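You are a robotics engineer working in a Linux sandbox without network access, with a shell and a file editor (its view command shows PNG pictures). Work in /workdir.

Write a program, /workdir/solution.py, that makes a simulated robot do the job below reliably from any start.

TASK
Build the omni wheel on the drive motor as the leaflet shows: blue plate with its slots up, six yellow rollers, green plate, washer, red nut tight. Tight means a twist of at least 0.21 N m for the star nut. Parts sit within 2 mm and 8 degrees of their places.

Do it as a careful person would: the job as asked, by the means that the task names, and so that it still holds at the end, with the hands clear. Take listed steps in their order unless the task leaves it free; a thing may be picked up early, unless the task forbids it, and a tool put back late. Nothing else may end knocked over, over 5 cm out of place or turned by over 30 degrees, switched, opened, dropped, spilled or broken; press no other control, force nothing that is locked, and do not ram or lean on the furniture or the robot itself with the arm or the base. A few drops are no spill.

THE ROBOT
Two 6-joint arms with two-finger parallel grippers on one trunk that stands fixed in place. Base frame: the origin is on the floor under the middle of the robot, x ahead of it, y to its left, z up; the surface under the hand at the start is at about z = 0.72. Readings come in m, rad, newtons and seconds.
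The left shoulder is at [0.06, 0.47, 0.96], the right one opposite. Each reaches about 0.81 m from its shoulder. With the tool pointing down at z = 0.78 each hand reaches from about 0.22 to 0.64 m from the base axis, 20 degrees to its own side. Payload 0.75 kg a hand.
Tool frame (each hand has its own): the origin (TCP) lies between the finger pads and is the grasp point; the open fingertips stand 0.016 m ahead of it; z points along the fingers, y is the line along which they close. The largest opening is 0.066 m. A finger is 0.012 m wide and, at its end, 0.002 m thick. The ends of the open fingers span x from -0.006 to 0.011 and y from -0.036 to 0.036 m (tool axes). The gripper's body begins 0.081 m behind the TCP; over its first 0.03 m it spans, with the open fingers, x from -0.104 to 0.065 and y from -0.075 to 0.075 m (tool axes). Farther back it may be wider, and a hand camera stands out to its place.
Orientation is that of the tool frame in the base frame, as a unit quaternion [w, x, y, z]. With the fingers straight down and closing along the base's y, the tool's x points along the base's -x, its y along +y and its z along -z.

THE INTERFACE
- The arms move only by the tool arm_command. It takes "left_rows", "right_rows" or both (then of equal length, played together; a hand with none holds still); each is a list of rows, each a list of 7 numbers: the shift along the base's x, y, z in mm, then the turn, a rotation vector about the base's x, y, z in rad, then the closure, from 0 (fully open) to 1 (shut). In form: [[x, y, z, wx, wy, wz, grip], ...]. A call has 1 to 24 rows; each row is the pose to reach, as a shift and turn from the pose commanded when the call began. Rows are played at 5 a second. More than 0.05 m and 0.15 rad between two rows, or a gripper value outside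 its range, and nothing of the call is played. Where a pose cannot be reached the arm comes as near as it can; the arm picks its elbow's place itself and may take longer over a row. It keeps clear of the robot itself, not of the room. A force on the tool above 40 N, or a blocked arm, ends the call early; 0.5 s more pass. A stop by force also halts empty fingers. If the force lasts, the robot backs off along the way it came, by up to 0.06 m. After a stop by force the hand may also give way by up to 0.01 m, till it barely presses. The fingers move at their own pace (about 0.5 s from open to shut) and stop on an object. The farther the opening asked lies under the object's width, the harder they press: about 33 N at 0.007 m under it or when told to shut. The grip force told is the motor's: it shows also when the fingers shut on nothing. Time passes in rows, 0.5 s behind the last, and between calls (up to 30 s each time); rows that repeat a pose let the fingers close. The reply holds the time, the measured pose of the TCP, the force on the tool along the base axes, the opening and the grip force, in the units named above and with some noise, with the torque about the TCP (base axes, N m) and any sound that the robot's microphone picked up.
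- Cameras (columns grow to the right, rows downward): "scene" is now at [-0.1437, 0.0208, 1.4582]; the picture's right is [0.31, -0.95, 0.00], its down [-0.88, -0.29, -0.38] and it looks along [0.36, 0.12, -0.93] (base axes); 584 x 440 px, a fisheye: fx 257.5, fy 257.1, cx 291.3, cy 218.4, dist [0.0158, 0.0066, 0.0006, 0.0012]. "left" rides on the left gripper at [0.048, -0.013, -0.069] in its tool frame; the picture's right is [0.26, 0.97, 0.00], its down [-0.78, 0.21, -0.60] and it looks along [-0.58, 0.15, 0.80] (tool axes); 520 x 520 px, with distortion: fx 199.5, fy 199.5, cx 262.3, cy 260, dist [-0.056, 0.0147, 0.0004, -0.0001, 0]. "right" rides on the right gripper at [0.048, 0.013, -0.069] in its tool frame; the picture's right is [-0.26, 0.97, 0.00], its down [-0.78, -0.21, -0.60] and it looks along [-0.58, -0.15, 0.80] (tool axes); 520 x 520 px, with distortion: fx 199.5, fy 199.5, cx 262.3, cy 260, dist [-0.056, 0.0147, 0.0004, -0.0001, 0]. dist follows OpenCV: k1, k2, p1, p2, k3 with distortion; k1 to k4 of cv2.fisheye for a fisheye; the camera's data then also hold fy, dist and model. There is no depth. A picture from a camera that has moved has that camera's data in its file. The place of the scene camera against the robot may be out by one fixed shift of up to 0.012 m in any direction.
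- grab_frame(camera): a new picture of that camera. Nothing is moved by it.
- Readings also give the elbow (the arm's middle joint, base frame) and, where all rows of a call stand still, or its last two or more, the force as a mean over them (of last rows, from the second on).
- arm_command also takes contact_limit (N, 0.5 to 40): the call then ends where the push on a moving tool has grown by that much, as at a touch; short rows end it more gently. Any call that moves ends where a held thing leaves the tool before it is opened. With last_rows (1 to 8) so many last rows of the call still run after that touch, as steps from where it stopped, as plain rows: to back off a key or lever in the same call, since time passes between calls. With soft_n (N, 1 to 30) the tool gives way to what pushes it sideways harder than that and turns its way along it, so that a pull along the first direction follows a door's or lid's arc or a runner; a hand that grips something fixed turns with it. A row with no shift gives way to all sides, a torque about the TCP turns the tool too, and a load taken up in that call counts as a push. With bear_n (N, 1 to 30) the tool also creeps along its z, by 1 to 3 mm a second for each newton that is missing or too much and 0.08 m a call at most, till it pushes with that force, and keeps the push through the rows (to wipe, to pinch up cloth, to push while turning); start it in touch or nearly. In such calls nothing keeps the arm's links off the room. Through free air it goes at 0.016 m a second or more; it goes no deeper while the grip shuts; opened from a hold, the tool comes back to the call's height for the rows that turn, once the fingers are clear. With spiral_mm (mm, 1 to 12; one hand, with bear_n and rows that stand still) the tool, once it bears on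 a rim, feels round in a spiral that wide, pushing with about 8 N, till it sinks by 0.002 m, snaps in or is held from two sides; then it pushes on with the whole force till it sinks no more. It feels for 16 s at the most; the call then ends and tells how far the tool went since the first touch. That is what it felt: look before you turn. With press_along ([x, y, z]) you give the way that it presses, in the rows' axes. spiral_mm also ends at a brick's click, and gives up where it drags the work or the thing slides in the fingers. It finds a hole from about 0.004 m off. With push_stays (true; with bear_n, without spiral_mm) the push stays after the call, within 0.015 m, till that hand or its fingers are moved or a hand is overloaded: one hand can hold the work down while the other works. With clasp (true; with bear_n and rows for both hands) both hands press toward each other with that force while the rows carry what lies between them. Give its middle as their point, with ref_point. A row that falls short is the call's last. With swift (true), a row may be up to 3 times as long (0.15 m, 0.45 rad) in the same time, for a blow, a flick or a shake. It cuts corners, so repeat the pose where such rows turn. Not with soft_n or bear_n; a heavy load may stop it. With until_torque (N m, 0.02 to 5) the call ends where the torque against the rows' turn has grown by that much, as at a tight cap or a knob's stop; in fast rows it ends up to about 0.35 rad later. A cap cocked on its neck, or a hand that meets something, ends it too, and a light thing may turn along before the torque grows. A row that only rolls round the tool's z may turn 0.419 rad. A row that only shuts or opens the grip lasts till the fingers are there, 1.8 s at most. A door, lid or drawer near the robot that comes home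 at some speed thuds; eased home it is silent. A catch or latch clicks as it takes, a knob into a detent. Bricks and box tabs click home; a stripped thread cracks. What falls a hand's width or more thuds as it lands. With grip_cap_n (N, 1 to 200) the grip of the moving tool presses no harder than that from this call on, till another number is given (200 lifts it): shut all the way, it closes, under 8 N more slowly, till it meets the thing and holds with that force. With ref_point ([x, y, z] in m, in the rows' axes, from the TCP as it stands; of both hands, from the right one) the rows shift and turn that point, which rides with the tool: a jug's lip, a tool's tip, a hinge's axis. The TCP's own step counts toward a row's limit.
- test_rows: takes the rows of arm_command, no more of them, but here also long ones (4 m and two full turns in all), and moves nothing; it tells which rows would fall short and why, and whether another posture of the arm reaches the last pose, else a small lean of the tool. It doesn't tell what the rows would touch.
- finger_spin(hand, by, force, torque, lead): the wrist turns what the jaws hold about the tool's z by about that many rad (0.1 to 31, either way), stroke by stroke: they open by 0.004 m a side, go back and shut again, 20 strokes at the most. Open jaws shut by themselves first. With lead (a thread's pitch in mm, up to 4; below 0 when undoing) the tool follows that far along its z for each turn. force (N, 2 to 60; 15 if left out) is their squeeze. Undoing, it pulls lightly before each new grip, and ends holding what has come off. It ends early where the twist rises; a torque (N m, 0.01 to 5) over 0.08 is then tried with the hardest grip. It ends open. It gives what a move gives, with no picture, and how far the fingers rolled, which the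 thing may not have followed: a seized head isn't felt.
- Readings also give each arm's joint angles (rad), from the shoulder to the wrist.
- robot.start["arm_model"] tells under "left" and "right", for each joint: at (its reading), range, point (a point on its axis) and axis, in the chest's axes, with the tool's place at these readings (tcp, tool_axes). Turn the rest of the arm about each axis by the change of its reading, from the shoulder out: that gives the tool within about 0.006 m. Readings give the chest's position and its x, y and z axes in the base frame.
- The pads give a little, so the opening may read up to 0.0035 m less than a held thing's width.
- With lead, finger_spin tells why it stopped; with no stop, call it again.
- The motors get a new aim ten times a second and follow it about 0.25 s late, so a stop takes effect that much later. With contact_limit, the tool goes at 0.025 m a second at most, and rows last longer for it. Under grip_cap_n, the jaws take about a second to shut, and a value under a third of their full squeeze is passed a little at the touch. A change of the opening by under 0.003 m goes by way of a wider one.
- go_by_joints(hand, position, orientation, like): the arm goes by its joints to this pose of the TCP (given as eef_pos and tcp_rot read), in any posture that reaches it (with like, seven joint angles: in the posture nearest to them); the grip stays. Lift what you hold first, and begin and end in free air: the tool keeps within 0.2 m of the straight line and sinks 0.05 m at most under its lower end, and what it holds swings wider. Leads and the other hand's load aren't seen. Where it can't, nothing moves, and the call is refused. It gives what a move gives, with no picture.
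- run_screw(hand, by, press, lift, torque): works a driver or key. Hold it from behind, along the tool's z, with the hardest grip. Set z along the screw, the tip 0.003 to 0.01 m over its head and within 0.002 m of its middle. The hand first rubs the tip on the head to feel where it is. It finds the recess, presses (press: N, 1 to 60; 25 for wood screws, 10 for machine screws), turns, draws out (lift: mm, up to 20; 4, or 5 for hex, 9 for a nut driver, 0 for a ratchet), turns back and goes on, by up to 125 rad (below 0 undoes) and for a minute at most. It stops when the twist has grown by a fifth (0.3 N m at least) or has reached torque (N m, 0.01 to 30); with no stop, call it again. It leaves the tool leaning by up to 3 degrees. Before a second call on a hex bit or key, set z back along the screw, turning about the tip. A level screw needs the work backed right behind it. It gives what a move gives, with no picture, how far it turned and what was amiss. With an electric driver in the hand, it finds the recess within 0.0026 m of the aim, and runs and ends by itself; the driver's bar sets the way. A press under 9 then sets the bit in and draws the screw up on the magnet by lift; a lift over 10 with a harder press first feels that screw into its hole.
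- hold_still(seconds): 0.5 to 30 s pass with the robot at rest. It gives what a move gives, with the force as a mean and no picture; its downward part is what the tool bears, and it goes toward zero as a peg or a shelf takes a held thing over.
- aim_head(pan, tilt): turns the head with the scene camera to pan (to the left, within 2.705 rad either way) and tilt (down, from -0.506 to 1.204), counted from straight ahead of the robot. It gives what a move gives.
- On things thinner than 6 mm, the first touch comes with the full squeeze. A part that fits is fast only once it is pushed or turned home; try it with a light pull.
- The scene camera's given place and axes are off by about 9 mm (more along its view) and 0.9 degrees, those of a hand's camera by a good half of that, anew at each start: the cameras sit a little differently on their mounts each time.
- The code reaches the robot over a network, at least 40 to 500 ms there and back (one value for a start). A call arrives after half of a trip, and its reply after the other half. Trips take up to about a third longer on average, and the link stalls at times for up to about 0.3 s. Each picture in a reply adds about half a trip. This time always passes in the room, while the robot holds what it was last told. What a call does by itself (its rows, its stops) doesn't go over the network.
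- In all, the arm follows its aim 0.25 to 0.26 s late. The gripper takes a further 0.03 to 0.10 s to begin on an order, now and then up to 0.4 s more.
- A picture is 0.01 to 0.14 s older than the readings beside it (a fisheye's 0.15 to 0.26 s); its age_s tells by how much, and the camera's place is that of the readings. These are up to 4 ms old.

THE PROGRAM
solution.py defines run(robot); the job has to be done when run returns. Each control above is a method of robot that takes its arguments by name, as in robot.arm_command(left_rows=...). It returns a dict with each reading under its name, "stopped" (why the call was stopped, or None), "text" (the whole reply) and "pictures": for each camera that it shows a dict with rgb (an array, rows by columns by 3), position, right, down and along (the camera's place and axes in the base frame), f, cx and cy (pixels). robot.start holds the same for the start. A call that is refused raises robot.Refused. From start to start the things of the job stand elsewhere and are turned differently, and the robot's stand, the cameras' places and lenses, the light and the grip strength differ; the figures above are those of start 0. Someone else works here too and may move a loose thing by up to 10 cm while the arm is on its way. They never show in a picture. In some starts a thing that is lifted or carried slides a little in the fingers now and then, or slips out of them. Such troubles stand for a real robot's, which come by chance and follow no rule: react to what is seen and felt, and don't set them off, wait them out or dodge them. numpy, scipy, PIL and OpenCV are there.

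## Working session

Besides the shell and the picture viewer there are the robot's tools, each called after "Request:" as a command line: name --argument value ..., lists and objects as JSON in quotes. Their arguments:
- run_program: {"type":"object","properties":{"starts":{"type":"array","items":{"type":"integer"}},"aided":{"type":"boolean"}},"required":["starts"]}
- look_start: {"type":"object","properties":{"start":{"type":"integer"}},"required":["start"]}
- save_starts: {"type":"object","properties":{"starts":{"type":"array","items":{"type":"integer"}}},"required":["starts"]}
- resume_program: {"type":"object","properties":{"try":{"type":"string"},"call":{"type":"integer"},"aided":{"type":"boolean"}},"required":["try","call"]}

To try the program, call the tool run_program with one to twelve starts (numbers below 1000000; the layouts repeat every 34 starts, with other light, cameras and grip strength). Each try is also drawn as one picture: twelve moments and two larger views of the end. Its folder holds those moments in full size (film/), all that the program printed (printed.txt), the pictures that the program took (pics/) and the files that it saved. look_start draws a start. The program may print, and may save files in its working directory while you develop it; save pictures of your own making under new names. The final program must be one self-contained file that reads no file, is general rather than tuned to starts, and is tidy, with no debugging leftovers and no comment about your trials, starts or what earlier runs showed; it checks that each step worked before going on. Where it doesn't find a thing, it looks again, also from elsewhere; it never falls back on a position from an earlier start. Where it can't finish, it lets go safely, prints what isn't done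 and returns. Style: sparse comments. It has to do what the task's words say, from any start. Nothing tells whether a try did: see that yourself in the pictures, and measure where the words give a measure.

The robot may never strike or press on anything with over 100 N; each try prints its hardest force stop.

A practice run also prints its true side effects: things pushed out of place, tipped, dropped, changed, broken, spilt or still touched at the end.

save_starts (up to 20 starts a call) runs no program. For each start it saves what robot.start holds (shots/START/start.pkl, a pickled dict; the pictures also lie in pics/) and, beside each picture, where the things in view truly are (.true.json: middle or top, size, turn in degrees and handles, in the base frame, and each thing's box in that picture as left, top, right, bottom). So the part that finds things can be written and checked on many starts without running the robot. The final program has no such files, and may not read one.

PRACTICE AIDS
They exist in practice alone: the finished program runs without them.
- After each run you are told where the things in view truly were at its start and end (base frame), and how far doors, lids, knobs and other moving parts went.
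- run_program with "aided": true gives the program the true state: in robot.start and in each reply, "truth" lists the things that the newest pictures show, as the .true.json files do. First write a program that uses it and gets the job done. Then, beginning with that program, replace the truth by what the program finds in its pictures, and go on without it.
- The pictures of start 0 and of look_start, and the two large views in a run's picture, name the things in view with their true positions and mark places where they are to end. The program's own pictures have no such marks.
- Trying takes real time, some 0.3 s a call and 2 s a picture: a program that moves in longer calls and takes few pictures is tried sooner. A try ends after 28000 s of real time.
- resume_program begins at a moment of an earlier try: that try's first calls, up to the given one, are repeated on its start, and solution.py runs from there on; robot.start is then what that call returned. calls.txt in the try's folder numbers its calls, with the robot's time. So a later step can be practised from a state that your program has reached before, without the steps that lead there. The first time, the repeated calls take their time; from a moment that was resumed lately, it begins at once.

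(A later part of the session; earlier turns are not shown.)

View /workdir/tmp/a.png

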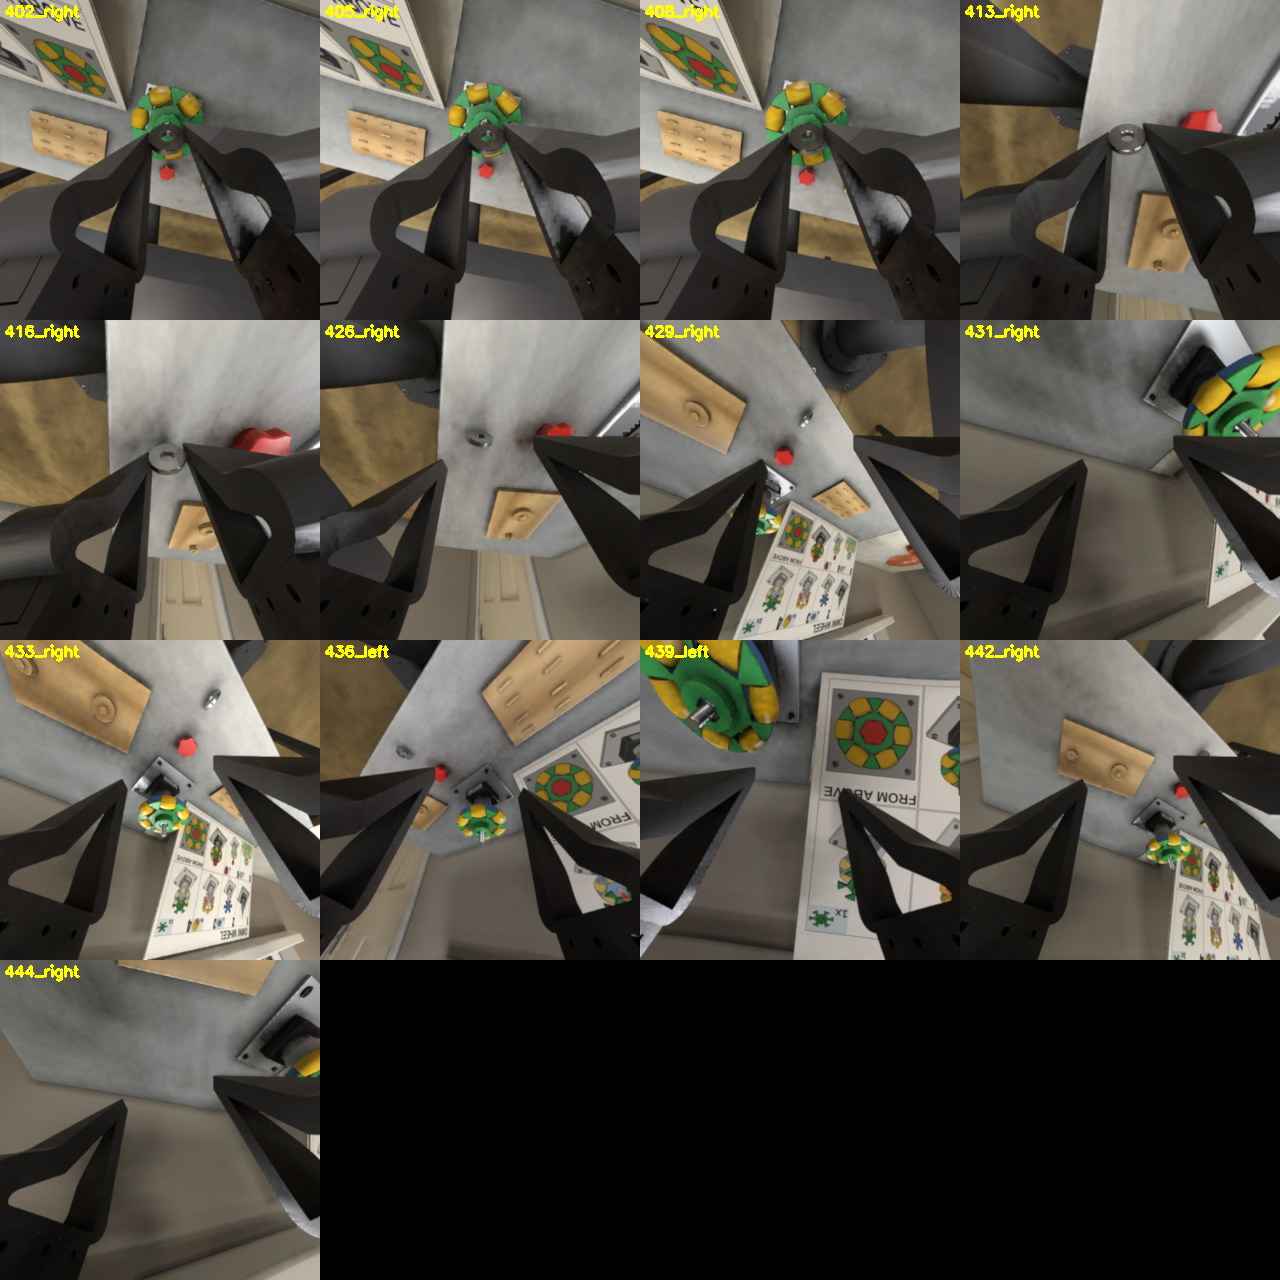

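View /workdir/tmp/b.png

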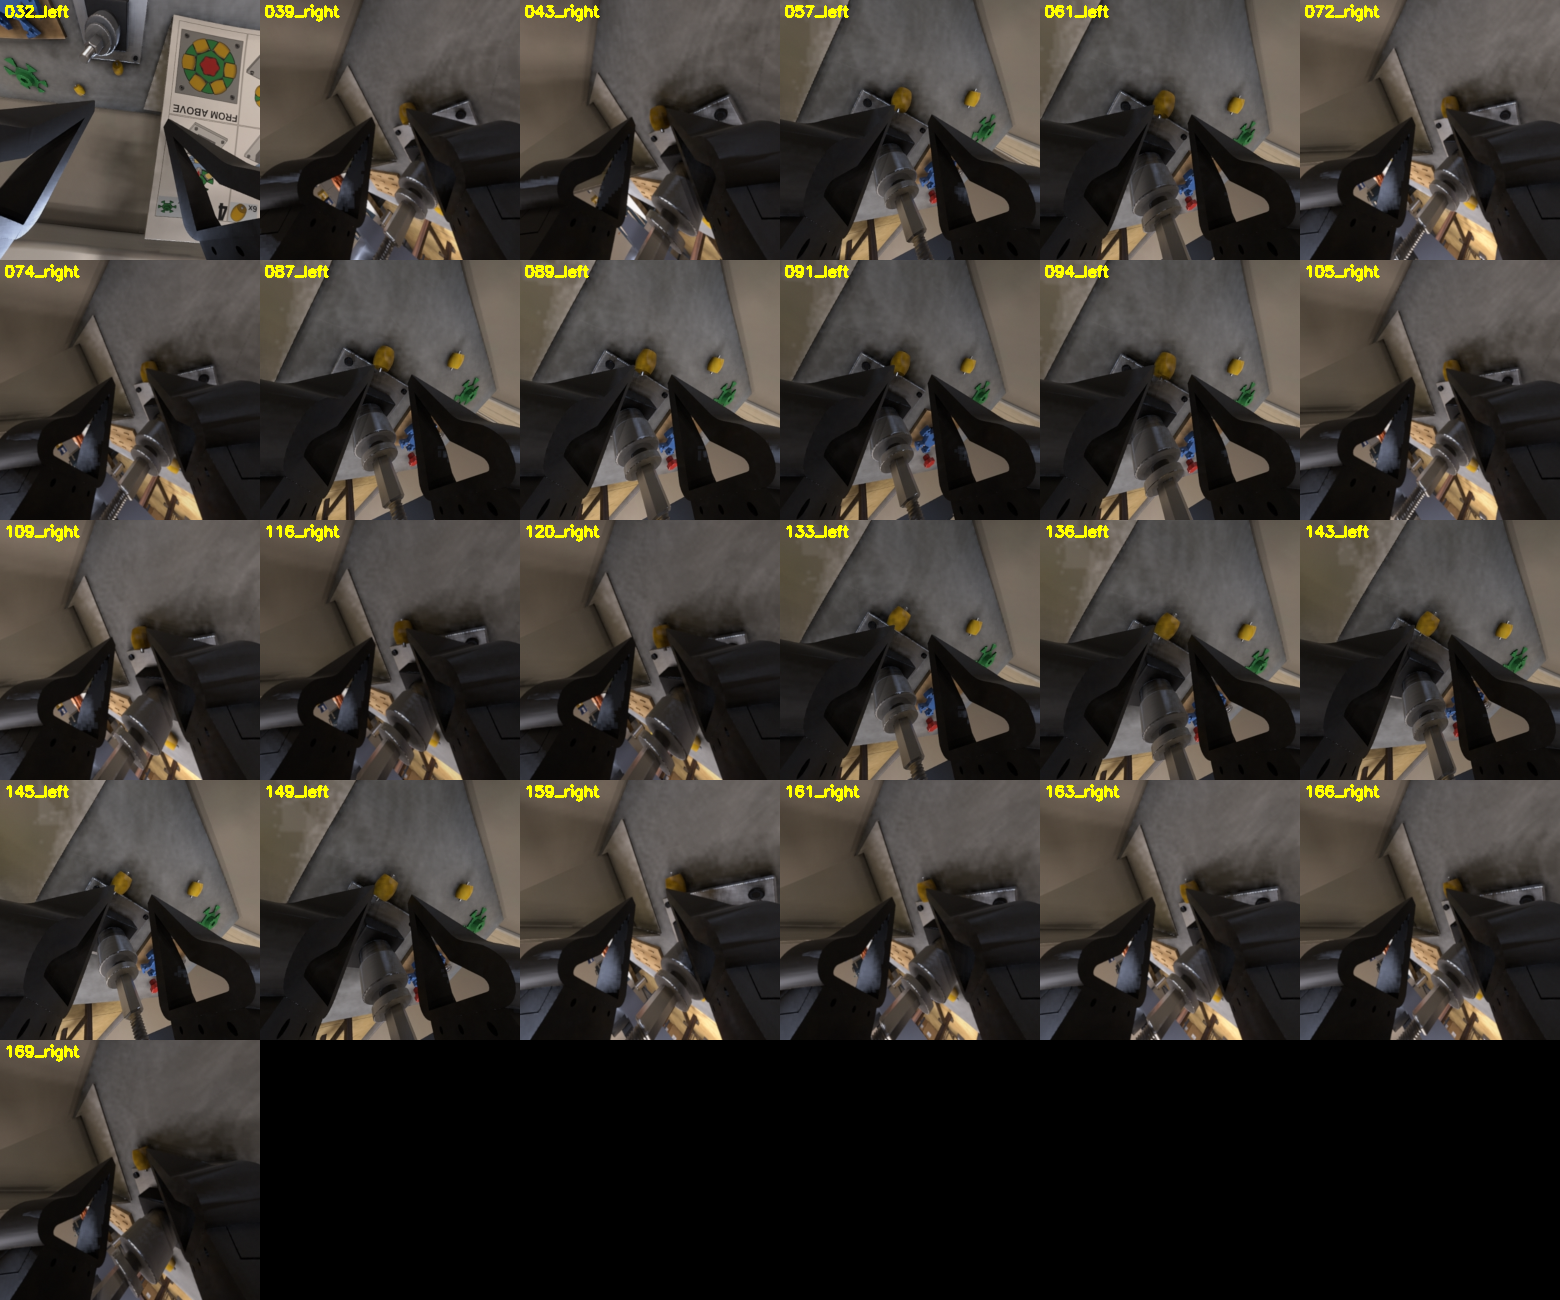

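```bash
cd /workdir && python3 - <<'EOF'
import cv2, numpy as np
ids=[355,358,365,372,375,384,386,389,402,405,408,413,416,426]
tiles=[]
for i in ids[1:13]:
    im=cv2.imread(f'runs/035_start170/pics/{i}_right.png')
    t=cv2.resize(im[130:300,185:355],(340,340),interpolation=cv2.INTER_CUBIC)
    cv2.putText(t,str(i),(4,16),0,0.6,(0,255,255),2); tiles.append(t)
cv2.imwrite('tmp/a.png',np.vstack([np.hstack(tiles[i:i+4]) for i in (0,4,8)]))
EOF
awk '$1>=322 && $1<=358' runs/035_start170/calls.txt | tr '\n' ';'; cat runs/035_start170/pics/{375,384,389,402,413,416}_right.json | cut -c1-160; cat dev/expw.py; cat tmp/w3.py
```

```text
322 523.4 s grab_frame;323 524.7 s arm_command;324 525.8 s arm_command;325 526.8 s arm_command;326 527.9 s arm_command;327 530.1 s arm_command;328 531.4 s arm_command;329 531.5 s grab_frame;330 533.8 s arm_command;331 535.1 s arm_command;332 535.2 s grab_frame;333 536.5 s arm_command;334 537.5 s arm_command;335 538.6 s arm_command;336 539.6 s arm_command;337 540.9 s arm_command;338 542.1 s arm_command;339 544.0 s arm_command;340 544.1 s grab_frame;341 548.6 s arm_command;342 548.8 s grab_frame;343 550.8 s arm_command;344 552.2 s arm_command;345 552.4 s grab_frame;346 553.9 s arm_command;347 555.0 s arm_command;348 556.0 s arm_command;349 557.1 s arm_command;350 558.5 s arm_command;351 563.8 s arm_command;352 565.2 s arm_command;353 566.5 s arm_command;354 567.6 s hold_still;355 569.5 s arm_command;356 571.0 s arm_command;357 571.1 s grab_frame;358 572.7 s hold_still;{"position": [0.4035, -0.2453, 0.8411], "right": [-0.9587, -0.2712, -0.0852], "down": [-0.2826, 0.8777, 0.387], "along": [-0.0302, 0.3951, -0.9181], "f": 199.5,
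def main(job):
    job.begin(); job.look_behind()
    for kind in (BLUE,GREEN,WASHER):
        job.seats+=job.seats_for(kind,job.seats and job.seats[0].part)
        while job.seats[-1].part is None: job.persist(lambda:job.step(job.seats[-1:]))
    seat=job.seats[-1]; stages,slack=seat.stages,seat.slack
    for tries,rough in ((4,0),(5,0),(4,1),(5,1),(4,1),(5,1)):
        w=seat.part; seat.part=None; job.loose.append(w); job.setbacks.clear()
        def take():
            if job.active and job.active.held: return
            job.search([seat]); arm,thing,grip,job.plan=job.choose(job.lying(WASHER),[seat]); L('plan',arm.name,thing,WASHER.grips.index(grip),0); job.fetch(arm,thing,grip)
        job.persist(take)
        L('TRIAL',tries,rough); seat.tries=tries
        def go():
            if rough and not job.fails: seat.stages,seat.slack=stages[::2],0.012
            try: job.step([seat])
            finally: seat.stages,seat.slack=stages,slack; seat.tries=0
        while seat.part is None: job.persist(go)
        if _REC[0].n>400: break
    job.persist(job.withdraw)
_CAP[1]=25
import glob,re,sys,numpy as np
for f in sorted(glob.glob(f'/workdir/runs/{sys.argv[1]}_*/log.txt')):
    print('==',f[14:-8]); out=[]; on=False; held=None; g=np.zeros(3)
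    for l in open(f):
        m=re.search(r'sits.*green plate.*err \[([^\]]*)\]',l)
        if m: g=np.array(eval(m[1]))
        m=re.search(r'plan (\w+) washer@.* tilt \d+ (\d+) (\w+)$',l)
        if m: out.append(f'|{m[1][0]}{m[2]}'); on=True
        if not on or not l.strip(): continue
        n=l.split()[0]
        if 'TRIAL' in l: print('  ',*out); out=[n+' '+l.split('TRIAL')[1].strip()+':']
        m=re.search(r'held \[([^\]]*)\] washer@\[([^\]]*)\].* tilt ([\d.]+) \| err \[([^\]]*)\].*tilt (\d+)',l)
        if m: held=f'rel{(np.array(eval(m[4]))-g).round(1).tolist()}t{float(m[3]):.0f}/{m[5]}'.replace(' ','')
        m=re.search(r'(wiggle|wiggled|down) (-?[\d.]+)',l)
        if m:
            out.append((f'@{n} {held} ' if held else '')+{'wiggle':'w','wiggled':'>','down':'D'}[m[1]]+f'{float(m[2]):.1f}'); held=None
        m=re.search(r'fit#(\d+) washer pic \d+ share ([\d.]+)',l)
        if m and out and re.search(r'(D-?[\d.]+|s[\d.]+)$',out[-1]) and int(n)==last+1: out.append(f'#{m[1]}s{m[2]}')
        if ' down ' in l: last=int(n)
        m=re.search(r' trouble (.*)',l)
        if m: out.append(f'!{n}:'+m[1].replace('the washer ','').replace("doesn't",'no')[:22].replace(' ','_'))
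        m=re.search(r' sits (\[[^\]]*\])',l)
        if m: out.append('sits'+str(eval(m[1])[:3]).replace(' ',''))
        if 'STOPPED' in l: out.append('STOP '+l.split('hand):')[1][:25])
    print('  ',*out)
```

View /workdir/tmp/a.png

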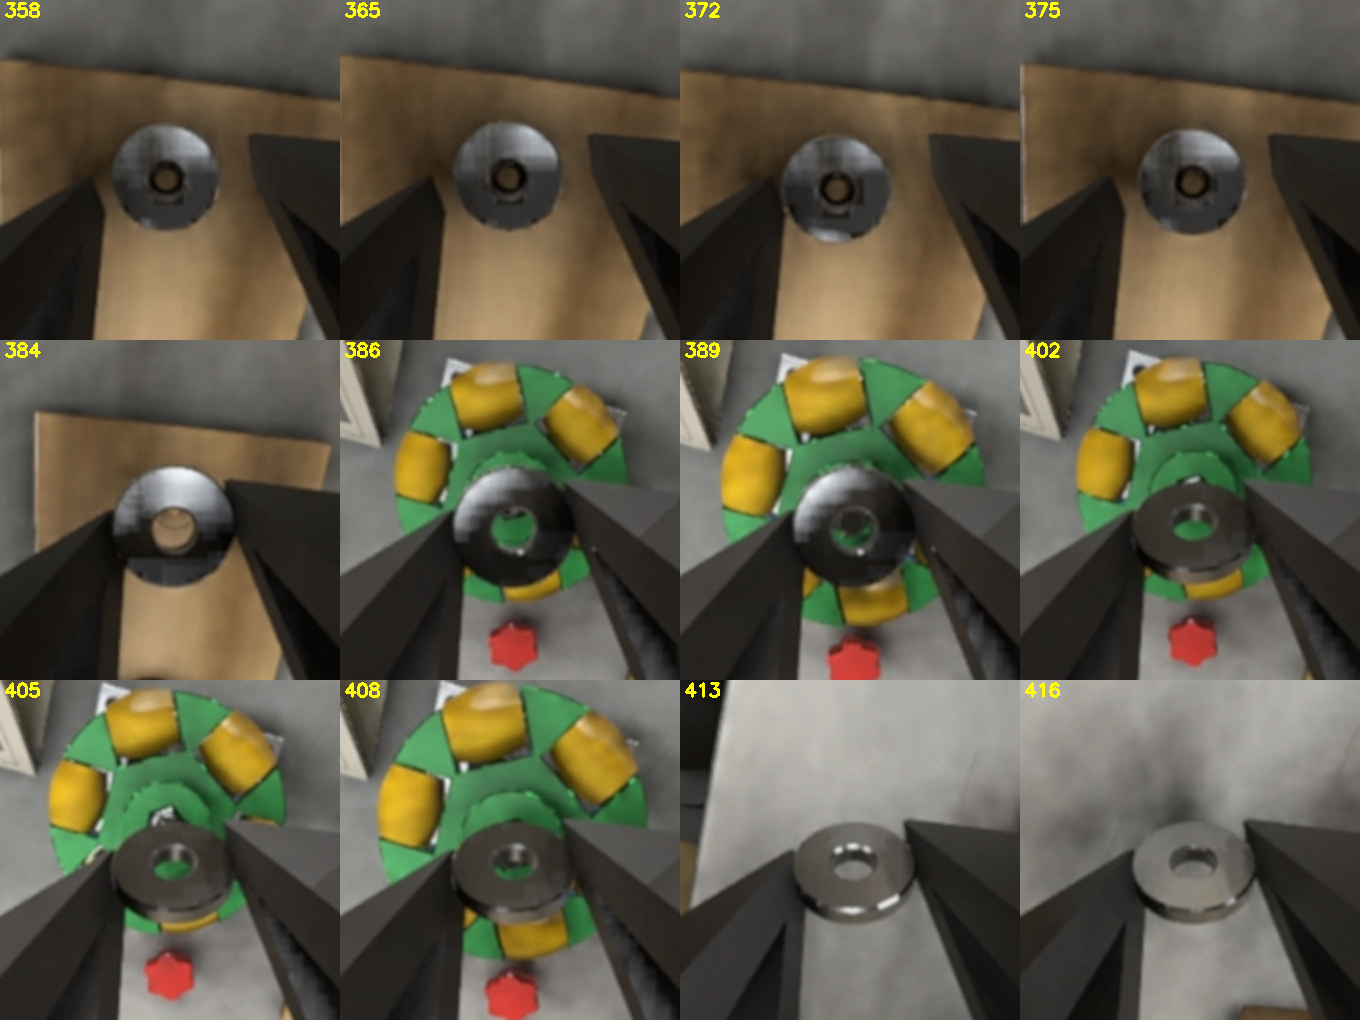

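```bash
cd /workdir && python3 tmp/w3.py 033 | grep -A1 '^==' | cut -c1-260; ls -d runs/*_start{1,35,69,103,137} 2>/dev/null | tr '\n' ' '; grep -l "pinch" runs/*/log.txt | tr '\n' ' '; cat dev/mk.sh; wc dev/*.py | tail -60
```

```text
== 033_start147
   |r0 @123 rel[-0.1,-0.9,-1.0]t0/2 D2.9 #67s0.90 sits[0.8,0.3,-0.7] |r0 !139:the_grip_on_failed |l10
--
== 033_start151
   |r9 @125 rel[0.2,-0.4,-0.1]t1/4 D2.3 #71s0.88 sits[1.1,-1.2,1.5] |r9 !153:the_grip_on_failed |r0
--
== 033_start155
   |r10 @106 rel[-0.9,-0.6,0.6]t1/4 w16.7 >17.2 D17.2 !108:no_go_down @119 rel[0.2,-0.8,1.1]t0/10 w17.0 >14.3 D4.6 #61s0.28 #62s1.00 sits[-0.2,0.0,0.0] |r10 !155:the_grip_on_failed |r11
--
== 033_start156
   |l10
--
== 033_start2
   |l9
--
== 033_start22
   |l0 !148:the_grip_on_failed |l9 !169:the_grip_on_failed |r11 !184:the_grip_on_failed |l10
--
== 033_start24
   |r11 @114 rel[-0.6,-1.1,-1.1]t0/2 w15.6 >5.9 D4.1 #63s0.23 #64s0.99 sits[-0.4,-0.5,-0.2] |l0
--
== 033_start30
   |l11 @148 rel[-1.0,0.0,-0.8]t0/1 D2.5 #86s0.99 sits[-0.2,-0.3,-0.1] |l9
--
== 033_start73
   |l10
--
== 033_start9
   |l11 @175 rel[-0.8,0.1,-1.6]t0/2 w15.0 >6.1 D3.0 #94s1.00 sits[-0.5,-0.1,0.1] |l9 !195:the_grip_on_failed |l0 !200:is_no_longer_where_it_ |l10
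runs/020_start1 runs/022_start1 runs/023_start35 runs/027_start69 runs/032_start35 runs/023_start35/log.txt runs/023_start55/log.txt runs/023_start57/log.txt runs/027_start69/log.txt runs/029_start123/log.txt runs/029_start125/log.txt runs/030_start123/log.txt runs/031_start155/log.txt runs/031_start157/log.txt # dev/mk.sh [exp.py|-] [runfolder call]
cd /workdir; cat $(ls src/*.py | grep -v z_run) dev/xl.py > solution.py
if [ -n "$1" ] && [ "$1" != "-" ]; then cat $1 >> solution.py; fi
if [ -n "$2" ]; then python3 -c "
import base64,zlib;print('_RESUME=($3,',base64.b64encode(zlib.compress(open('runs/$2/ck$3.pkl','rb').read())),')')" >> solution.py; else echo "_RESUME=None" >> solution.py; fi
python3 -m py_compile solution.py; date
   42   173  3179 dev/ba8.py
   21    92  1467 dev/bias.py
   11    52   832 dev/calls.py
   39   103  2035 dev/cam.py
   12    42   902 dev/close.py
   13    54   710 dev/downs.py
   39   324  2091 dev/ends.py
   24   167  1215 dev/ends2.py
   52   170  3283 dev/exp008.py
   21    63  1094 dev/expw.py
   24   104  1794 dev/fake.py
   21   165  1954 dev/final.py
   23   111  1789 dev/hard.py
   24   109  1739 dev/hard2.py
  106   439  6780 dev/lib.py
   30    85  1696 dev/mclimb.py
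   11    38  1363 dev/parts.py
   69   258  4421 dev/plan.py
   12    62   873 dev/reach.py
   14   101   776 dev/sheet.py
   20    78  1009 dev/stat.py
    7    42   460 dev/sub.py
   22    94  1534 dev/tunetest.py
   27   139  1795 dev/why.py
   75   328  4975 dev/xl.py
   36   140  2349 dev/xlib.py
  795  3533 52115 total
```

```bash
cd /workdir && cat dev/xl.py | cut -c1-260; echo ----; awk '$1>=100 && $1<=123' runs/033_start155/log.txt | grep -E "fit#|held|wiggl|down|trouble" | cut -c1-210; echo; grep -E "plan|trouble|pinch|shadow|squeez" runs/027_start69/log.txt | head -30 | cut -c1-200
```

```text
import pickle,time,io,base64,zlib,traceback,os
np.set_printoptions(precision=4,suppress=True,linewidth=200)
_LOG=[]; _FITS=[]; _CALLS=[]; _REC=[None]
_NAMES={'blue plate':'slotted plate','roller':'wheel roller','green plate':'cover plate','washer':'thick washer','nut':'star nut'}
_MID={'blue plate':-4.0,'roller':0,'green plate':8,'washer':2.5,'nut':12.5}
def mmdeg(g): return np.round(g*[1e3,1e3,1e3,1/DEG,1/DEG,1/DEG],1).tolist()
def _show(x):
    if isinstance(x,Thing):
        T=x.place(); p=apply(T,[0,0,_MID.get(x.kind.name,0)*MM]); s=f"{x.kind.name}@{np.round(p*1e3,1).tolist()} yaw {heading(T[:3,0])/DEG:.1f} tilt {(np.arcsin(abs(T[2,0])) if x.kind is ROLLER else np.arccos(min(T[2,2],1)))/DEG:.1f}"
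        tr=[t for t in (_REC[0].truth or []) if t['name']==_NAMES.get(x.kind.name)]
        if tr:
            t=min(tr,key=lambda t:np.linalg.norm(t['centre']-p)); s+=f" | err {np.round((p-t['centre'])*1e3,1).tolist()} yaw {wrap(heading(T[:3,0])-t['yaw']*DEG,x.kind.period or 1e-9)/DEG:.1f} tilt {t['tilt']}"
        return s
    return str(x)
class _P(pickle.Pickler):
    def persistent_id(s,o):
        if o is _REC[0]: return 'robot'
        return s.names.get(id(o))
class _U(pickle.Unpickler):
    def persistent_load(s,n): return _REC[0] if n=='robot' else _named()[n]
def _named():
    d={k:v for k,v in globals().items() if isinstance(v,(Kind,Shape,Grip)) or (isinstance(v,type) and v.__module__==Job.__module__)}
    for k,v in list(d.items()):
        if isinstance(v,Kind): d.update({f'{k}.{i}':g for i,g in enumerate(v.grips)})
    return d
def _flush():
    open('log.txt','w').write('\n'.join(_LOG)+'\n'); pickle.dump((_FITS,_CALLS),open('log.pkl','wb'))
def L(*a):
    r=_REC[0]
    if a[0]=='fit':
        _,view,thing,fit,d,blur=a; name=thing.kind.name if thing else 'fingers'
        _FITS.append(dict(n=r.pic,cam=view.arm.name,name=name,T=fit.T,share=fit.share,count=fit.count,odd=fit.odd,blur=blur,d=d,opening=view.arm.opening,lens=r.job.gauge.lens[view.arm.name],camera=r.job.gauge.camera(view.arm),
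            others=[(t.kind.name,t.place()) for t in r.job.gauge.things if t is not thing]))
        _LOG.append(f"{r.n:4d}      fit#{len(_FITS)-1} {name} pic {r.pic} share {fit.share:.2f} n {fit.count:.0f} odd {fit.odd:.0f} blur {blur:.1f} d {mmdeg(d)}")
    elif a[0]=='slide':
        _,arm,before,pred,step,extra,err=a; f=lambda v,k=1:np.round(v*1e3,k).tolist()
        _LOG.append(f"{r.n:4d} {r.clock:5.0f}   slide {f(step)} extra {f(extra)} err {f(err)} | q-pred {f(arm.q-before-pred)} pred {[int(x) for x in f(pred,0)]}")
    elif a[0]=='follow':
        _,arm,q=a; _LOG.append(f"{r.n:4d} {r.clock:5.0f}   follow {arm.name[0]} err {mmdeg(gap(arm.true.fk(q),arm.tool()))} half {np.round(arm.play[6:]*1e3,1).tolist()} bend {arm.q[2]-arm.chain.crook:.2f}")
    elif a[0]=='checkpoint':
        b=io.BytesIO(); p=_P(b); p.names={id(v):k for k,v in _named().items()}
        for arm in a[1].arms: arm.reply={k:v for k,v in arm.reply.items() if k not in('pictures','truth')}
        v=a[1].head_view; v.maps={}; v.rgb=v.rgb.astype(np.uint8); p.dump(a[1:]); v.rgb=v.rgb.astype(np.float32); open(f'ck{r.n}.pkl','wb').write(b.getvalue()); _LOG.append(f'{r.n:4d} {r.clock:5.0f} checkpoint'); _flush()
    else: _LOG.append(f'{r.n:4d} {r.clock:5.0f} '+' '.join(map(_show,a))); r.troubles+=a[0]=='trouble' and 'anew' not in str(a[1])
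class Recorder:
    def __init__(s,robot,n=0): s._r=robot; s.start=robot.start; s.Refused=robot.Refused; s.n=n; s.pic=0; s.clock=robot.start.get('clock',0); s.truth=None; s.troubles=0
    def __getattr__(s,name):
        f=getattr(s._r,name)
        def call(**k):
            if s.clock>_CAP[0] or s.troubles>_CAP[1]: raise _Stop('cap')
            s.n+=1; r=f(**k); s.clock=r.get('clock',s.clock)
            if name=='grab_frame':
                s.pic=s.n
                if r.get('truth'): s.truth=r['truth']['things'] if isinstance(r['truth'],dict) else r['truth']
            _CALLS.append((s.n,name,k,{a:b for a,b in r.items() if a!='pictures'}))
            if r.get('stopped'): L('STOPPED',r['stopped'])
            if 'sound' in r and r['sound']: L('SOUND',r['sound'])
            return r
        return call
def run(robot):
    t0=time.time(); r=_REC[0]=Recorder(robot,_RESUME[0] if _RESUME else 0)
    try:
        if _RESUME:
            state=_U(io.BytesIO(zlib.decompress(base64.b64decode(_RESUME[1])))).load(); r.job=state[0]; r.job.head_view.rgb=r.job.head_view.rgb.astype(np.float32); resume(*state)
        else:
            r.job=Job(r); main(r.job)
    except BaseException:
        L(traceback.format_exc()); print(traceback.format_exc().splitlines()[-1][-100:])
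    _flush(); print('real',round(time.time()-t0),'sim',round(r.clock),'calls',r.n,'troubles',r.troubles)
def main(job):
    job.build(); job.persist(job.withdraw); print('tight',job.tight)
def resume(job):
    job.assemble(); job.persist(job.withdraw); print('tight',job.tight)
class _Stop(BaseException): pass
_CAP=[2600,14]
----
 100      fit#53 washer pic 100 share 0.91 n 50 odd 1 blur 0.7 d [-0.0, 0.3, -1.1, 0.5, -0.3, -0.1]
 100   178 held [0.8, -0.3, -3.3, -0.1, 0.0, -0.6] washer@[545.1, -85.3, 878.4] yaw 60.2 tilt 1.3 | err [-2.9, -0.3, -1.6] yaw -0.0 tilt 4
 100      fit#54 motor pic 100 share 0.89 n 49 odd 1 blur 1.2 d [-1.0, -0.9, -0.1, 0.2, -0.1, -0.2]
 103      fit#55 washer pic 103 share 0.95 n 52 odd 0 blur 0.7 d [0.1, 0.1, -0.6, -0.1, -0.4, -0.0]
 103   182 held [0.8, -0.1, -3.5, 0.2, -0.0, -0.4] washer@[546.9, -87.7, 852.9] yaw 60.3 tilt 1.2 | err [-4.1, -1.7, -2.1] yaw 0.0 tilt 4
 103      fit#56 motor pic 103 share 0.89 n 68 odd 1 blur 0.4 d [0.1, -0.0, 0.6, 0.1, 0.1, 0.1]
 106   186 wiggle 16.746281556882845
 107   192 wiggled 17.205264978735535
 107   192 down 17.205264978735535
 108   193 trouble the washer doesn't go down
 112      fit#57 washer pic 112 share 0.92 n 49 odd 1 blur 0.7 d [0.1, 0.2, -0.4, -0.2, -0.6, -0.2]
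 112   198 held [0.8, 0.1, -3.6, 0.8, -0.0, -0.2] washer@[545.0, -87.0, 872.7] yaw 60.2 tilt 0.6 | err [-3.0, -2.0, -2.3] yaw 0.0 tilt 10
 112      fit#58 motor pic 112 share 0.87 n 53 odd 0 blur 0.3 d [-0.1, -0.1, 0.5, 0.0, -0.1, 0.0]
 115      fit#59 washer pic 115 share 0.94 n 51 odd 0 blur 0.7 d [0.0, 0.1, -0.5, 0.4, -0.4, -0.2]
 115   201 held [0.7, 0.3, -3.8, 1.2, 0.4, -0.1] washer@[546.0, -85.9, 854.4] yaw 60.2 tilt 0.5 | err [-3.0, -1.9, -1.6] yaw 0.0 tilt 10
 115      fit#60 motor pic 115 share 0.92 n 67 odd 1 blur 0.3 d [0.2, -0.1, 0.1, 0.1, 0.0, 0.0]
 119   207 wiggle 16.991444137530063
 120   212 wiggled 14.26119064401088
 121   214 down 4.620079082936934
 122      fit#61 washer pic 122 share 0.28 n 12 odd 3 blur 0.7 d [0.1, 0.3, 1.0, 0.3, 0.1, 0.0]
 122      fit#62 washer pic 122 share 1.00 n 40 odd 1 blur 8.7 d [-0.1, 1.7, -1.3, 0.1, -6.4, 0.2]

  29   107 pinch left -7.5 [-0.5163  0.3038  2.3931  1.8278]
  29   107 pinch right 0.2 [ 1.0001  0.7074  1.9077 -1.0908]
  29   107 shadow roller@[556.9, 35.3, 730.0] yaw -58.5 tilt 4.5 | err [-4.1, 11.3, -3.0] yaw -63.5 tilt 30 13.8 inf
  29   107 shadow roller@[622.6, -68.0, 728.6] yaw 27.1 tilt 0.0 | err [-2.4, 9.0, -1.4] yaw 2.1 tilt 0 4.7 4.9
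  29   107 plan right roller@[556.9, 35.3, 730.0] yaw -58.5 tilt 4.5 | err [-4.1, 11.3, -3.0] yaw -63.5 tilt 30 25 aside
  30   130 pinch right 0.4 [ 0.9753  0.7013  1.9238 -1.2293]
  32   136 pinch right -0.7 [ 0.9201  0.6809  1.9412 -1.1008]
  36   145 trouble the arm is held up
  39   150 pinch left -5.0 [-0.5867  0.4229 -2.2775  1.2007]
  39   150 pinch right 1.9 [ 1.0618  0.7328  1.8944 -1.8658]
  39   150 shadow roller@[556.7, 33.5, 732.2] yaw -33.2 tilt 16.3 | err [-4.3, 7.5, -0.8] yaw -35.2 tilt 30 16.6 inf
  39   150 shadow roller@[622.7, -67.9, 728.7] yaw 27.1 tilt 0.0 | err [61.7, -93.9, -4.3] yaw 25.1 tilt 30 4.8 4.9
  39   150 plan right roller@[556.7, 33.5, 732.2] yaw -33.2 tilt 16.3 | err [-4.3, 7.5, -0.8] yaw -35.2 tilt 30 25 aside
  39   150 pinch right 2.0 [ 1.0598  0.7313  1.8914 -1.814 ]
  41   174 pinch right 2.4 [ 1.0632  0.7461  1.889  -1.7958]
  43   179 pinch right 2.0 [ 1.0431  0.7435  1.8836 -1.488 ]
  55   205 trouble out of reach
  72   234 shadow roller@[623.0, -68.0, 728.7] yaw 27.1 tilt 0.0 | err [230.0, 2.0, -1.3] yaw -24.9 tilt 0 4.8 4.9
  74   240 plan right blue plate@[477.2, -111.5, 742.5] yaw -13.8 tilt 0.1 | err [-1.8, 5.5, 0.5] yaw 1.2 tilt 0 5 0
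 105   298 plan left roller@[344.9, 65.1, 727.9] yaw 90.7 tilt 1.0 | err [-3.1, 5.1, -2.1] yaw 0.7 tilt 101 0 0
 134   354 plan left roller@[428.3, 342.5, 731.6] yaw 33.8 tilt 0.1 | err [105.3, 176.5, 1.6] yaw -35.2 tilt 0 0 1
 163   410 plan left roller@[318.3, 171.8, 727.9] yaw 70.2 tilt 0.0 | err [-4.7, 5.8, -2.1] yaw 1.2 tilt 0 0 1
 197   466 plan right roller@[324.0, -12.6, 728.4] yaw -26.6 tilt 0.1 | err [-69.0, 57.4, -1.6] yaw -78.6 tilt 0 0 2
 229   525 plan right roller@[388.8, -62.0, 727.6] yaw 52.1 tilt 0.1 | err [-4.2, 8.0, -2.4] yaw 0.1 tilt 0 0 1
 268   598 plan right roller@[622.3, -68.6, 728.6] yaw 27.1 tilt 0.0 | err [-2.7, 8.4, -1.4] yaw 2.1 tilt 0 4 0
 293   641 trouble the roller has to be gripped anew
 294   643 plan right roller@[419.5, -311.9, 728.7] yaw -29.7 tilt 1.3 | err [0.5, 5.1, -1.3] yaw 0.3 tilt 11 0 0
 325   707 plan right green plate@[607.9, -199.5, 728.1] yaw -17.7 tilt 0.7 | err [-3.1, 7.5, 0.1] yaw 1.3 tilt 0 15 0
 355   765 plan right washer@[485.5, -195.6, 741.2] yaw 0.8 tilt 0.3 | err [-2.5, 6.4, 0.2] yaw 0.0 tilt 0 5 0
 382   816 trouble the washer doesn't go down
```

```bash
cd /workdir && grep -E "plan|trouble|shadow|squeez" runs/023_start35/log.txt | head -12 | cut -c1-200; echo; grep -E "plan|trouble|shadow|squeez" runs/032_start35/log.txt | head -5 | cut -c1-200; cat dev/hard2.py; cat dev/fake.py | cut -c1-200; ls shots | tr '\n' ' '
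```

```text
  29   120 shadow roller@[557.7, 33.4, 732.4] yaw -56.7 tilt 4.5 | err [-3.3, 9.4, -0.6] yaw -61.7 tilt 30 12.5 inf
  29   120 shadow roller@[624.9, -66.9, 728.8] yaw 25.9 tilt 0.1 | err [-0.1, 10.1, -1.2] yaw 0.9 tilt 0 4.9 5.0
  29   120 plan right roller@[557.7, 33.4, 732.4] yaw -56.7 tilt 4.5 | err [-3.3, 9.4, -0.6] yaw -61.7 tilt 30 25 aside
  50   187 trouble the arm is held up
  53   191 shadow roller@[558.3, 33.1, 731.4] yaw -35.3 tilt 17.2 | err [-2.7, 10.1, -0.6] yaw -38.3 tilt 30 17.6 inf
  53   191 shadow roller@[624.9, -66.9, 728.8] yaw 25.9 tilt 0.1 | err [-0.1, 10.1, -1.2] yaw 0.9 tilt 0 4.9 5.0
  53   191 plan right roller@[558.3, 33.1, 731.4] yaw -35.3 tilt 17.2 | err [-2.7, 10.1, -0.6] yaw -38.3 tilt 30 25 aside
  57   224 trouble the arm is held up
  60   228 shadow roller@[558.3, 33.5, 731.4] yaw -33.3 tilt 16.6 | err [-2.7, 10.5, -0.6] yaw -36.3 tilt 30 22.1 inf
  60   228 shadow roller@[624.9, -66.9, 728.8] yaw 25.9 tilt 0.1 | err [-0.1, 10.1, -1.2] yaw 0.9 tilt 0 4.9 5.0
  60   228 plan right roller@[558.3, 33.5, 731.4] yaw -33.3 tilt 16.6 | err [-2.7, 10.5, -0.6] yaw -36.3 tilt 30 25 aside
  93   309 trouble the arm doesn't come to its aim

  29    78 plan right blue plate@[477.5, -110.3, 742.9] yaw -14.0 tilt 0.3 | err [-1.5, 6.7, 0.9] yaw 1.0 tilt 0 5 0
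  69   132 plan right green plate@[608.8, -198.9, 728.7] yaw -17.8 tilt 0.7 | err [-2.2, 8.1, 0.7] yaw 1.2 tilt 0 16 0
 104   180 plan right washer@[486.9, -195.2, 740.5] yaw -1.0 tilt 0.2 4 0
 150   250 plan left washer@[495.8, 22.6, 827.4] yaw -44.9 tilt 2.8 | err [-3.2, 7.6, -0.6] yaw -0.0 tilt 0 4 0
 152   256 trouble the arm is held up
exec(open('/workdir/dev/plan.py').read().split("if __name__")[0])
ROLLER.grips=[ROLLER.grips[0]]+[Grip(d*DEG,a*DEG,4*np.tan(a*DEG),10.5,-3,21,28+abs(d)/10,False) for a in (0,12,23,33,42,50) for d in (0,-15,15,-30,30)]
NUT.grips=[Grip(d*DEG,a*DEG,4*np.tan(a*DEG),25,17,27.5,41,False) for a in (40,45,50,54) for d in (0,-15,15,30)]
for n in map(int,sys.argv[1:]):
    job=FakeJob.__new__(FakeJob); job.__init__(n); M=job.motor.T
    for t in job.loose:
        if (t.T-M)[0,3]<0.03 or t.kind not in (ROLLER,NUT) or abs((t.T-M)[1,3])>0.05: continue
        print(n,t.kind.name,((t.T-M)[:3,3]*1e3).round(),round(heading(t.T[:3,0])/DEG))
        rows=[]
        for a in job.arms:
            for gi,g in enumerate(t.kind.grips):
                hand=Hand(g.opening); obs=job.obstacles(t)
                for w in t.kind.twins:
                    T=t.T@w@g.T; lean=np.arccos(np.clip(-T[2,2],-1,1))
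                    if lean>1.0: continue
                    q=a.true.ik(T); e=a.chain.ease(q)
                    if e<-0.02: continue
                    q2=a.true.ik(shifted(T,HOVER*UP)); e2=a.chain.ease(q2)
                    if e2<0: continue
                    body,tips=hand.lowest(T)
                    cl=[(min(*[c.min() for c in hand.clearance(a.true,[q,q2],[o])[:2]]),k) for k,o in enumerate(obs)]
                    c,k=min(cl); nm=['wall','deck','stand','motor'][k] if k<4 else 'part'
                    rows.append((min(c*15,e,(tips-TABLE)*100+0.05,(body-TABLE-0.012)*20),f"{a.name[0]}{gi} (a{(gi-1)//5},d{(gi-1)%5}) lean {lean/DEG:.0f} ease {e:.2f}/{e2:.2f} clear {c*1e3:.1f} {nm} tips {(tips-TABLE)*1e3:.1f} body {(body-TABLE)*1e3:.0f} q {q.round(2)}"))
        for r in sorted(rows,reverse=True)[:3]: print('      ',r[1])
# kinematic stand-in for the robot, to catch plain errors before a try
import pickle,json,sys,numpy as np,importlib.util,os
from scipy.spatial.transform import Rotation as Ro
spec=importlib.util.spec_from_file_location('sol','/workdir/solution.py'); S=importlib.util.module_from_spec(spec); spec.loader.exec_module(S)
class R:
    class Refused(Exception): pass
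    def __init__(s,n):
        s.start=pickle.load(open(f'/workdir/shots/{n}/start.pkl','rb')); s.tr=json.load(open(f'/workdir/shots/{n}/pics/000_scene.true.json')); s.start['truth']=s.tr; s.r=dict(s.start); s.t=0;s.n=0
        s.ch={h:S.Chain(s.start['arm_model'][h],np.array(s.start['chest position'])) for h in('left','right')}
        s.T={h:s.ch[h].fk(np.array(s.r[h+'_joint angles'])[[0,1,3,4,5,6]]*s.ch[h].signs) for h in s.ch}
    def put(s,h,T):
        s.T[h]=T; s.r[h+'_joint angles']=np.insert(s.ch[h].ik(T)*s.ch[h].signs,2,0).tolist(); s.r['clock']=s.t; s.r['stopped']=None; return dict(s.r)
    def go_by_joints(s,hand,position,orientation): return s.put(hand,S.pose(position,Ro.from_quat(np.roll(orientation,-1)).as_matrix()))
    def arm_command(s,**k):
        for h in s.ch:
            if h+'_rows' in k:
                r=np.array(k[h+'_rows']); d=np.diff(np.vstack([np.zeros(7),r]),axis=0); assert len(r)<=24 and np.linalg.norm(d[:,:3],axis=1).max()<50 and np.linalg.norm(d[:,3:6],axis=1).max()<0.15,d
                s.t+=0.2*len(r)+0.6; out=s.put(h,S.nudged(s.T[h],r[-1,:6]*[1e-3,1e-3,1e-3,1,1,1]))
        return out
    def aim_head(s,**k): return dict(s.r)
    def grab_frame(s,camera): s.n+=1; return dict(pictures=s.start['pictures'],truth=s.tr)
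os.chdir('/workdir/tmp')
for n in sys.argv[1:]:
    S._LOG.clear(); S._SHOTS.clear(); r=R(n); S.run(r); print('\n'.join(S._LOG)); print('sim',r.t,'pics',r.n)
0 1 10 11 12 13 14 15 16 17 18 19 2 20 21 22 23 24 25 26 27 28 29 3 30 31 32 33 4 5 6 7 8 9 
```

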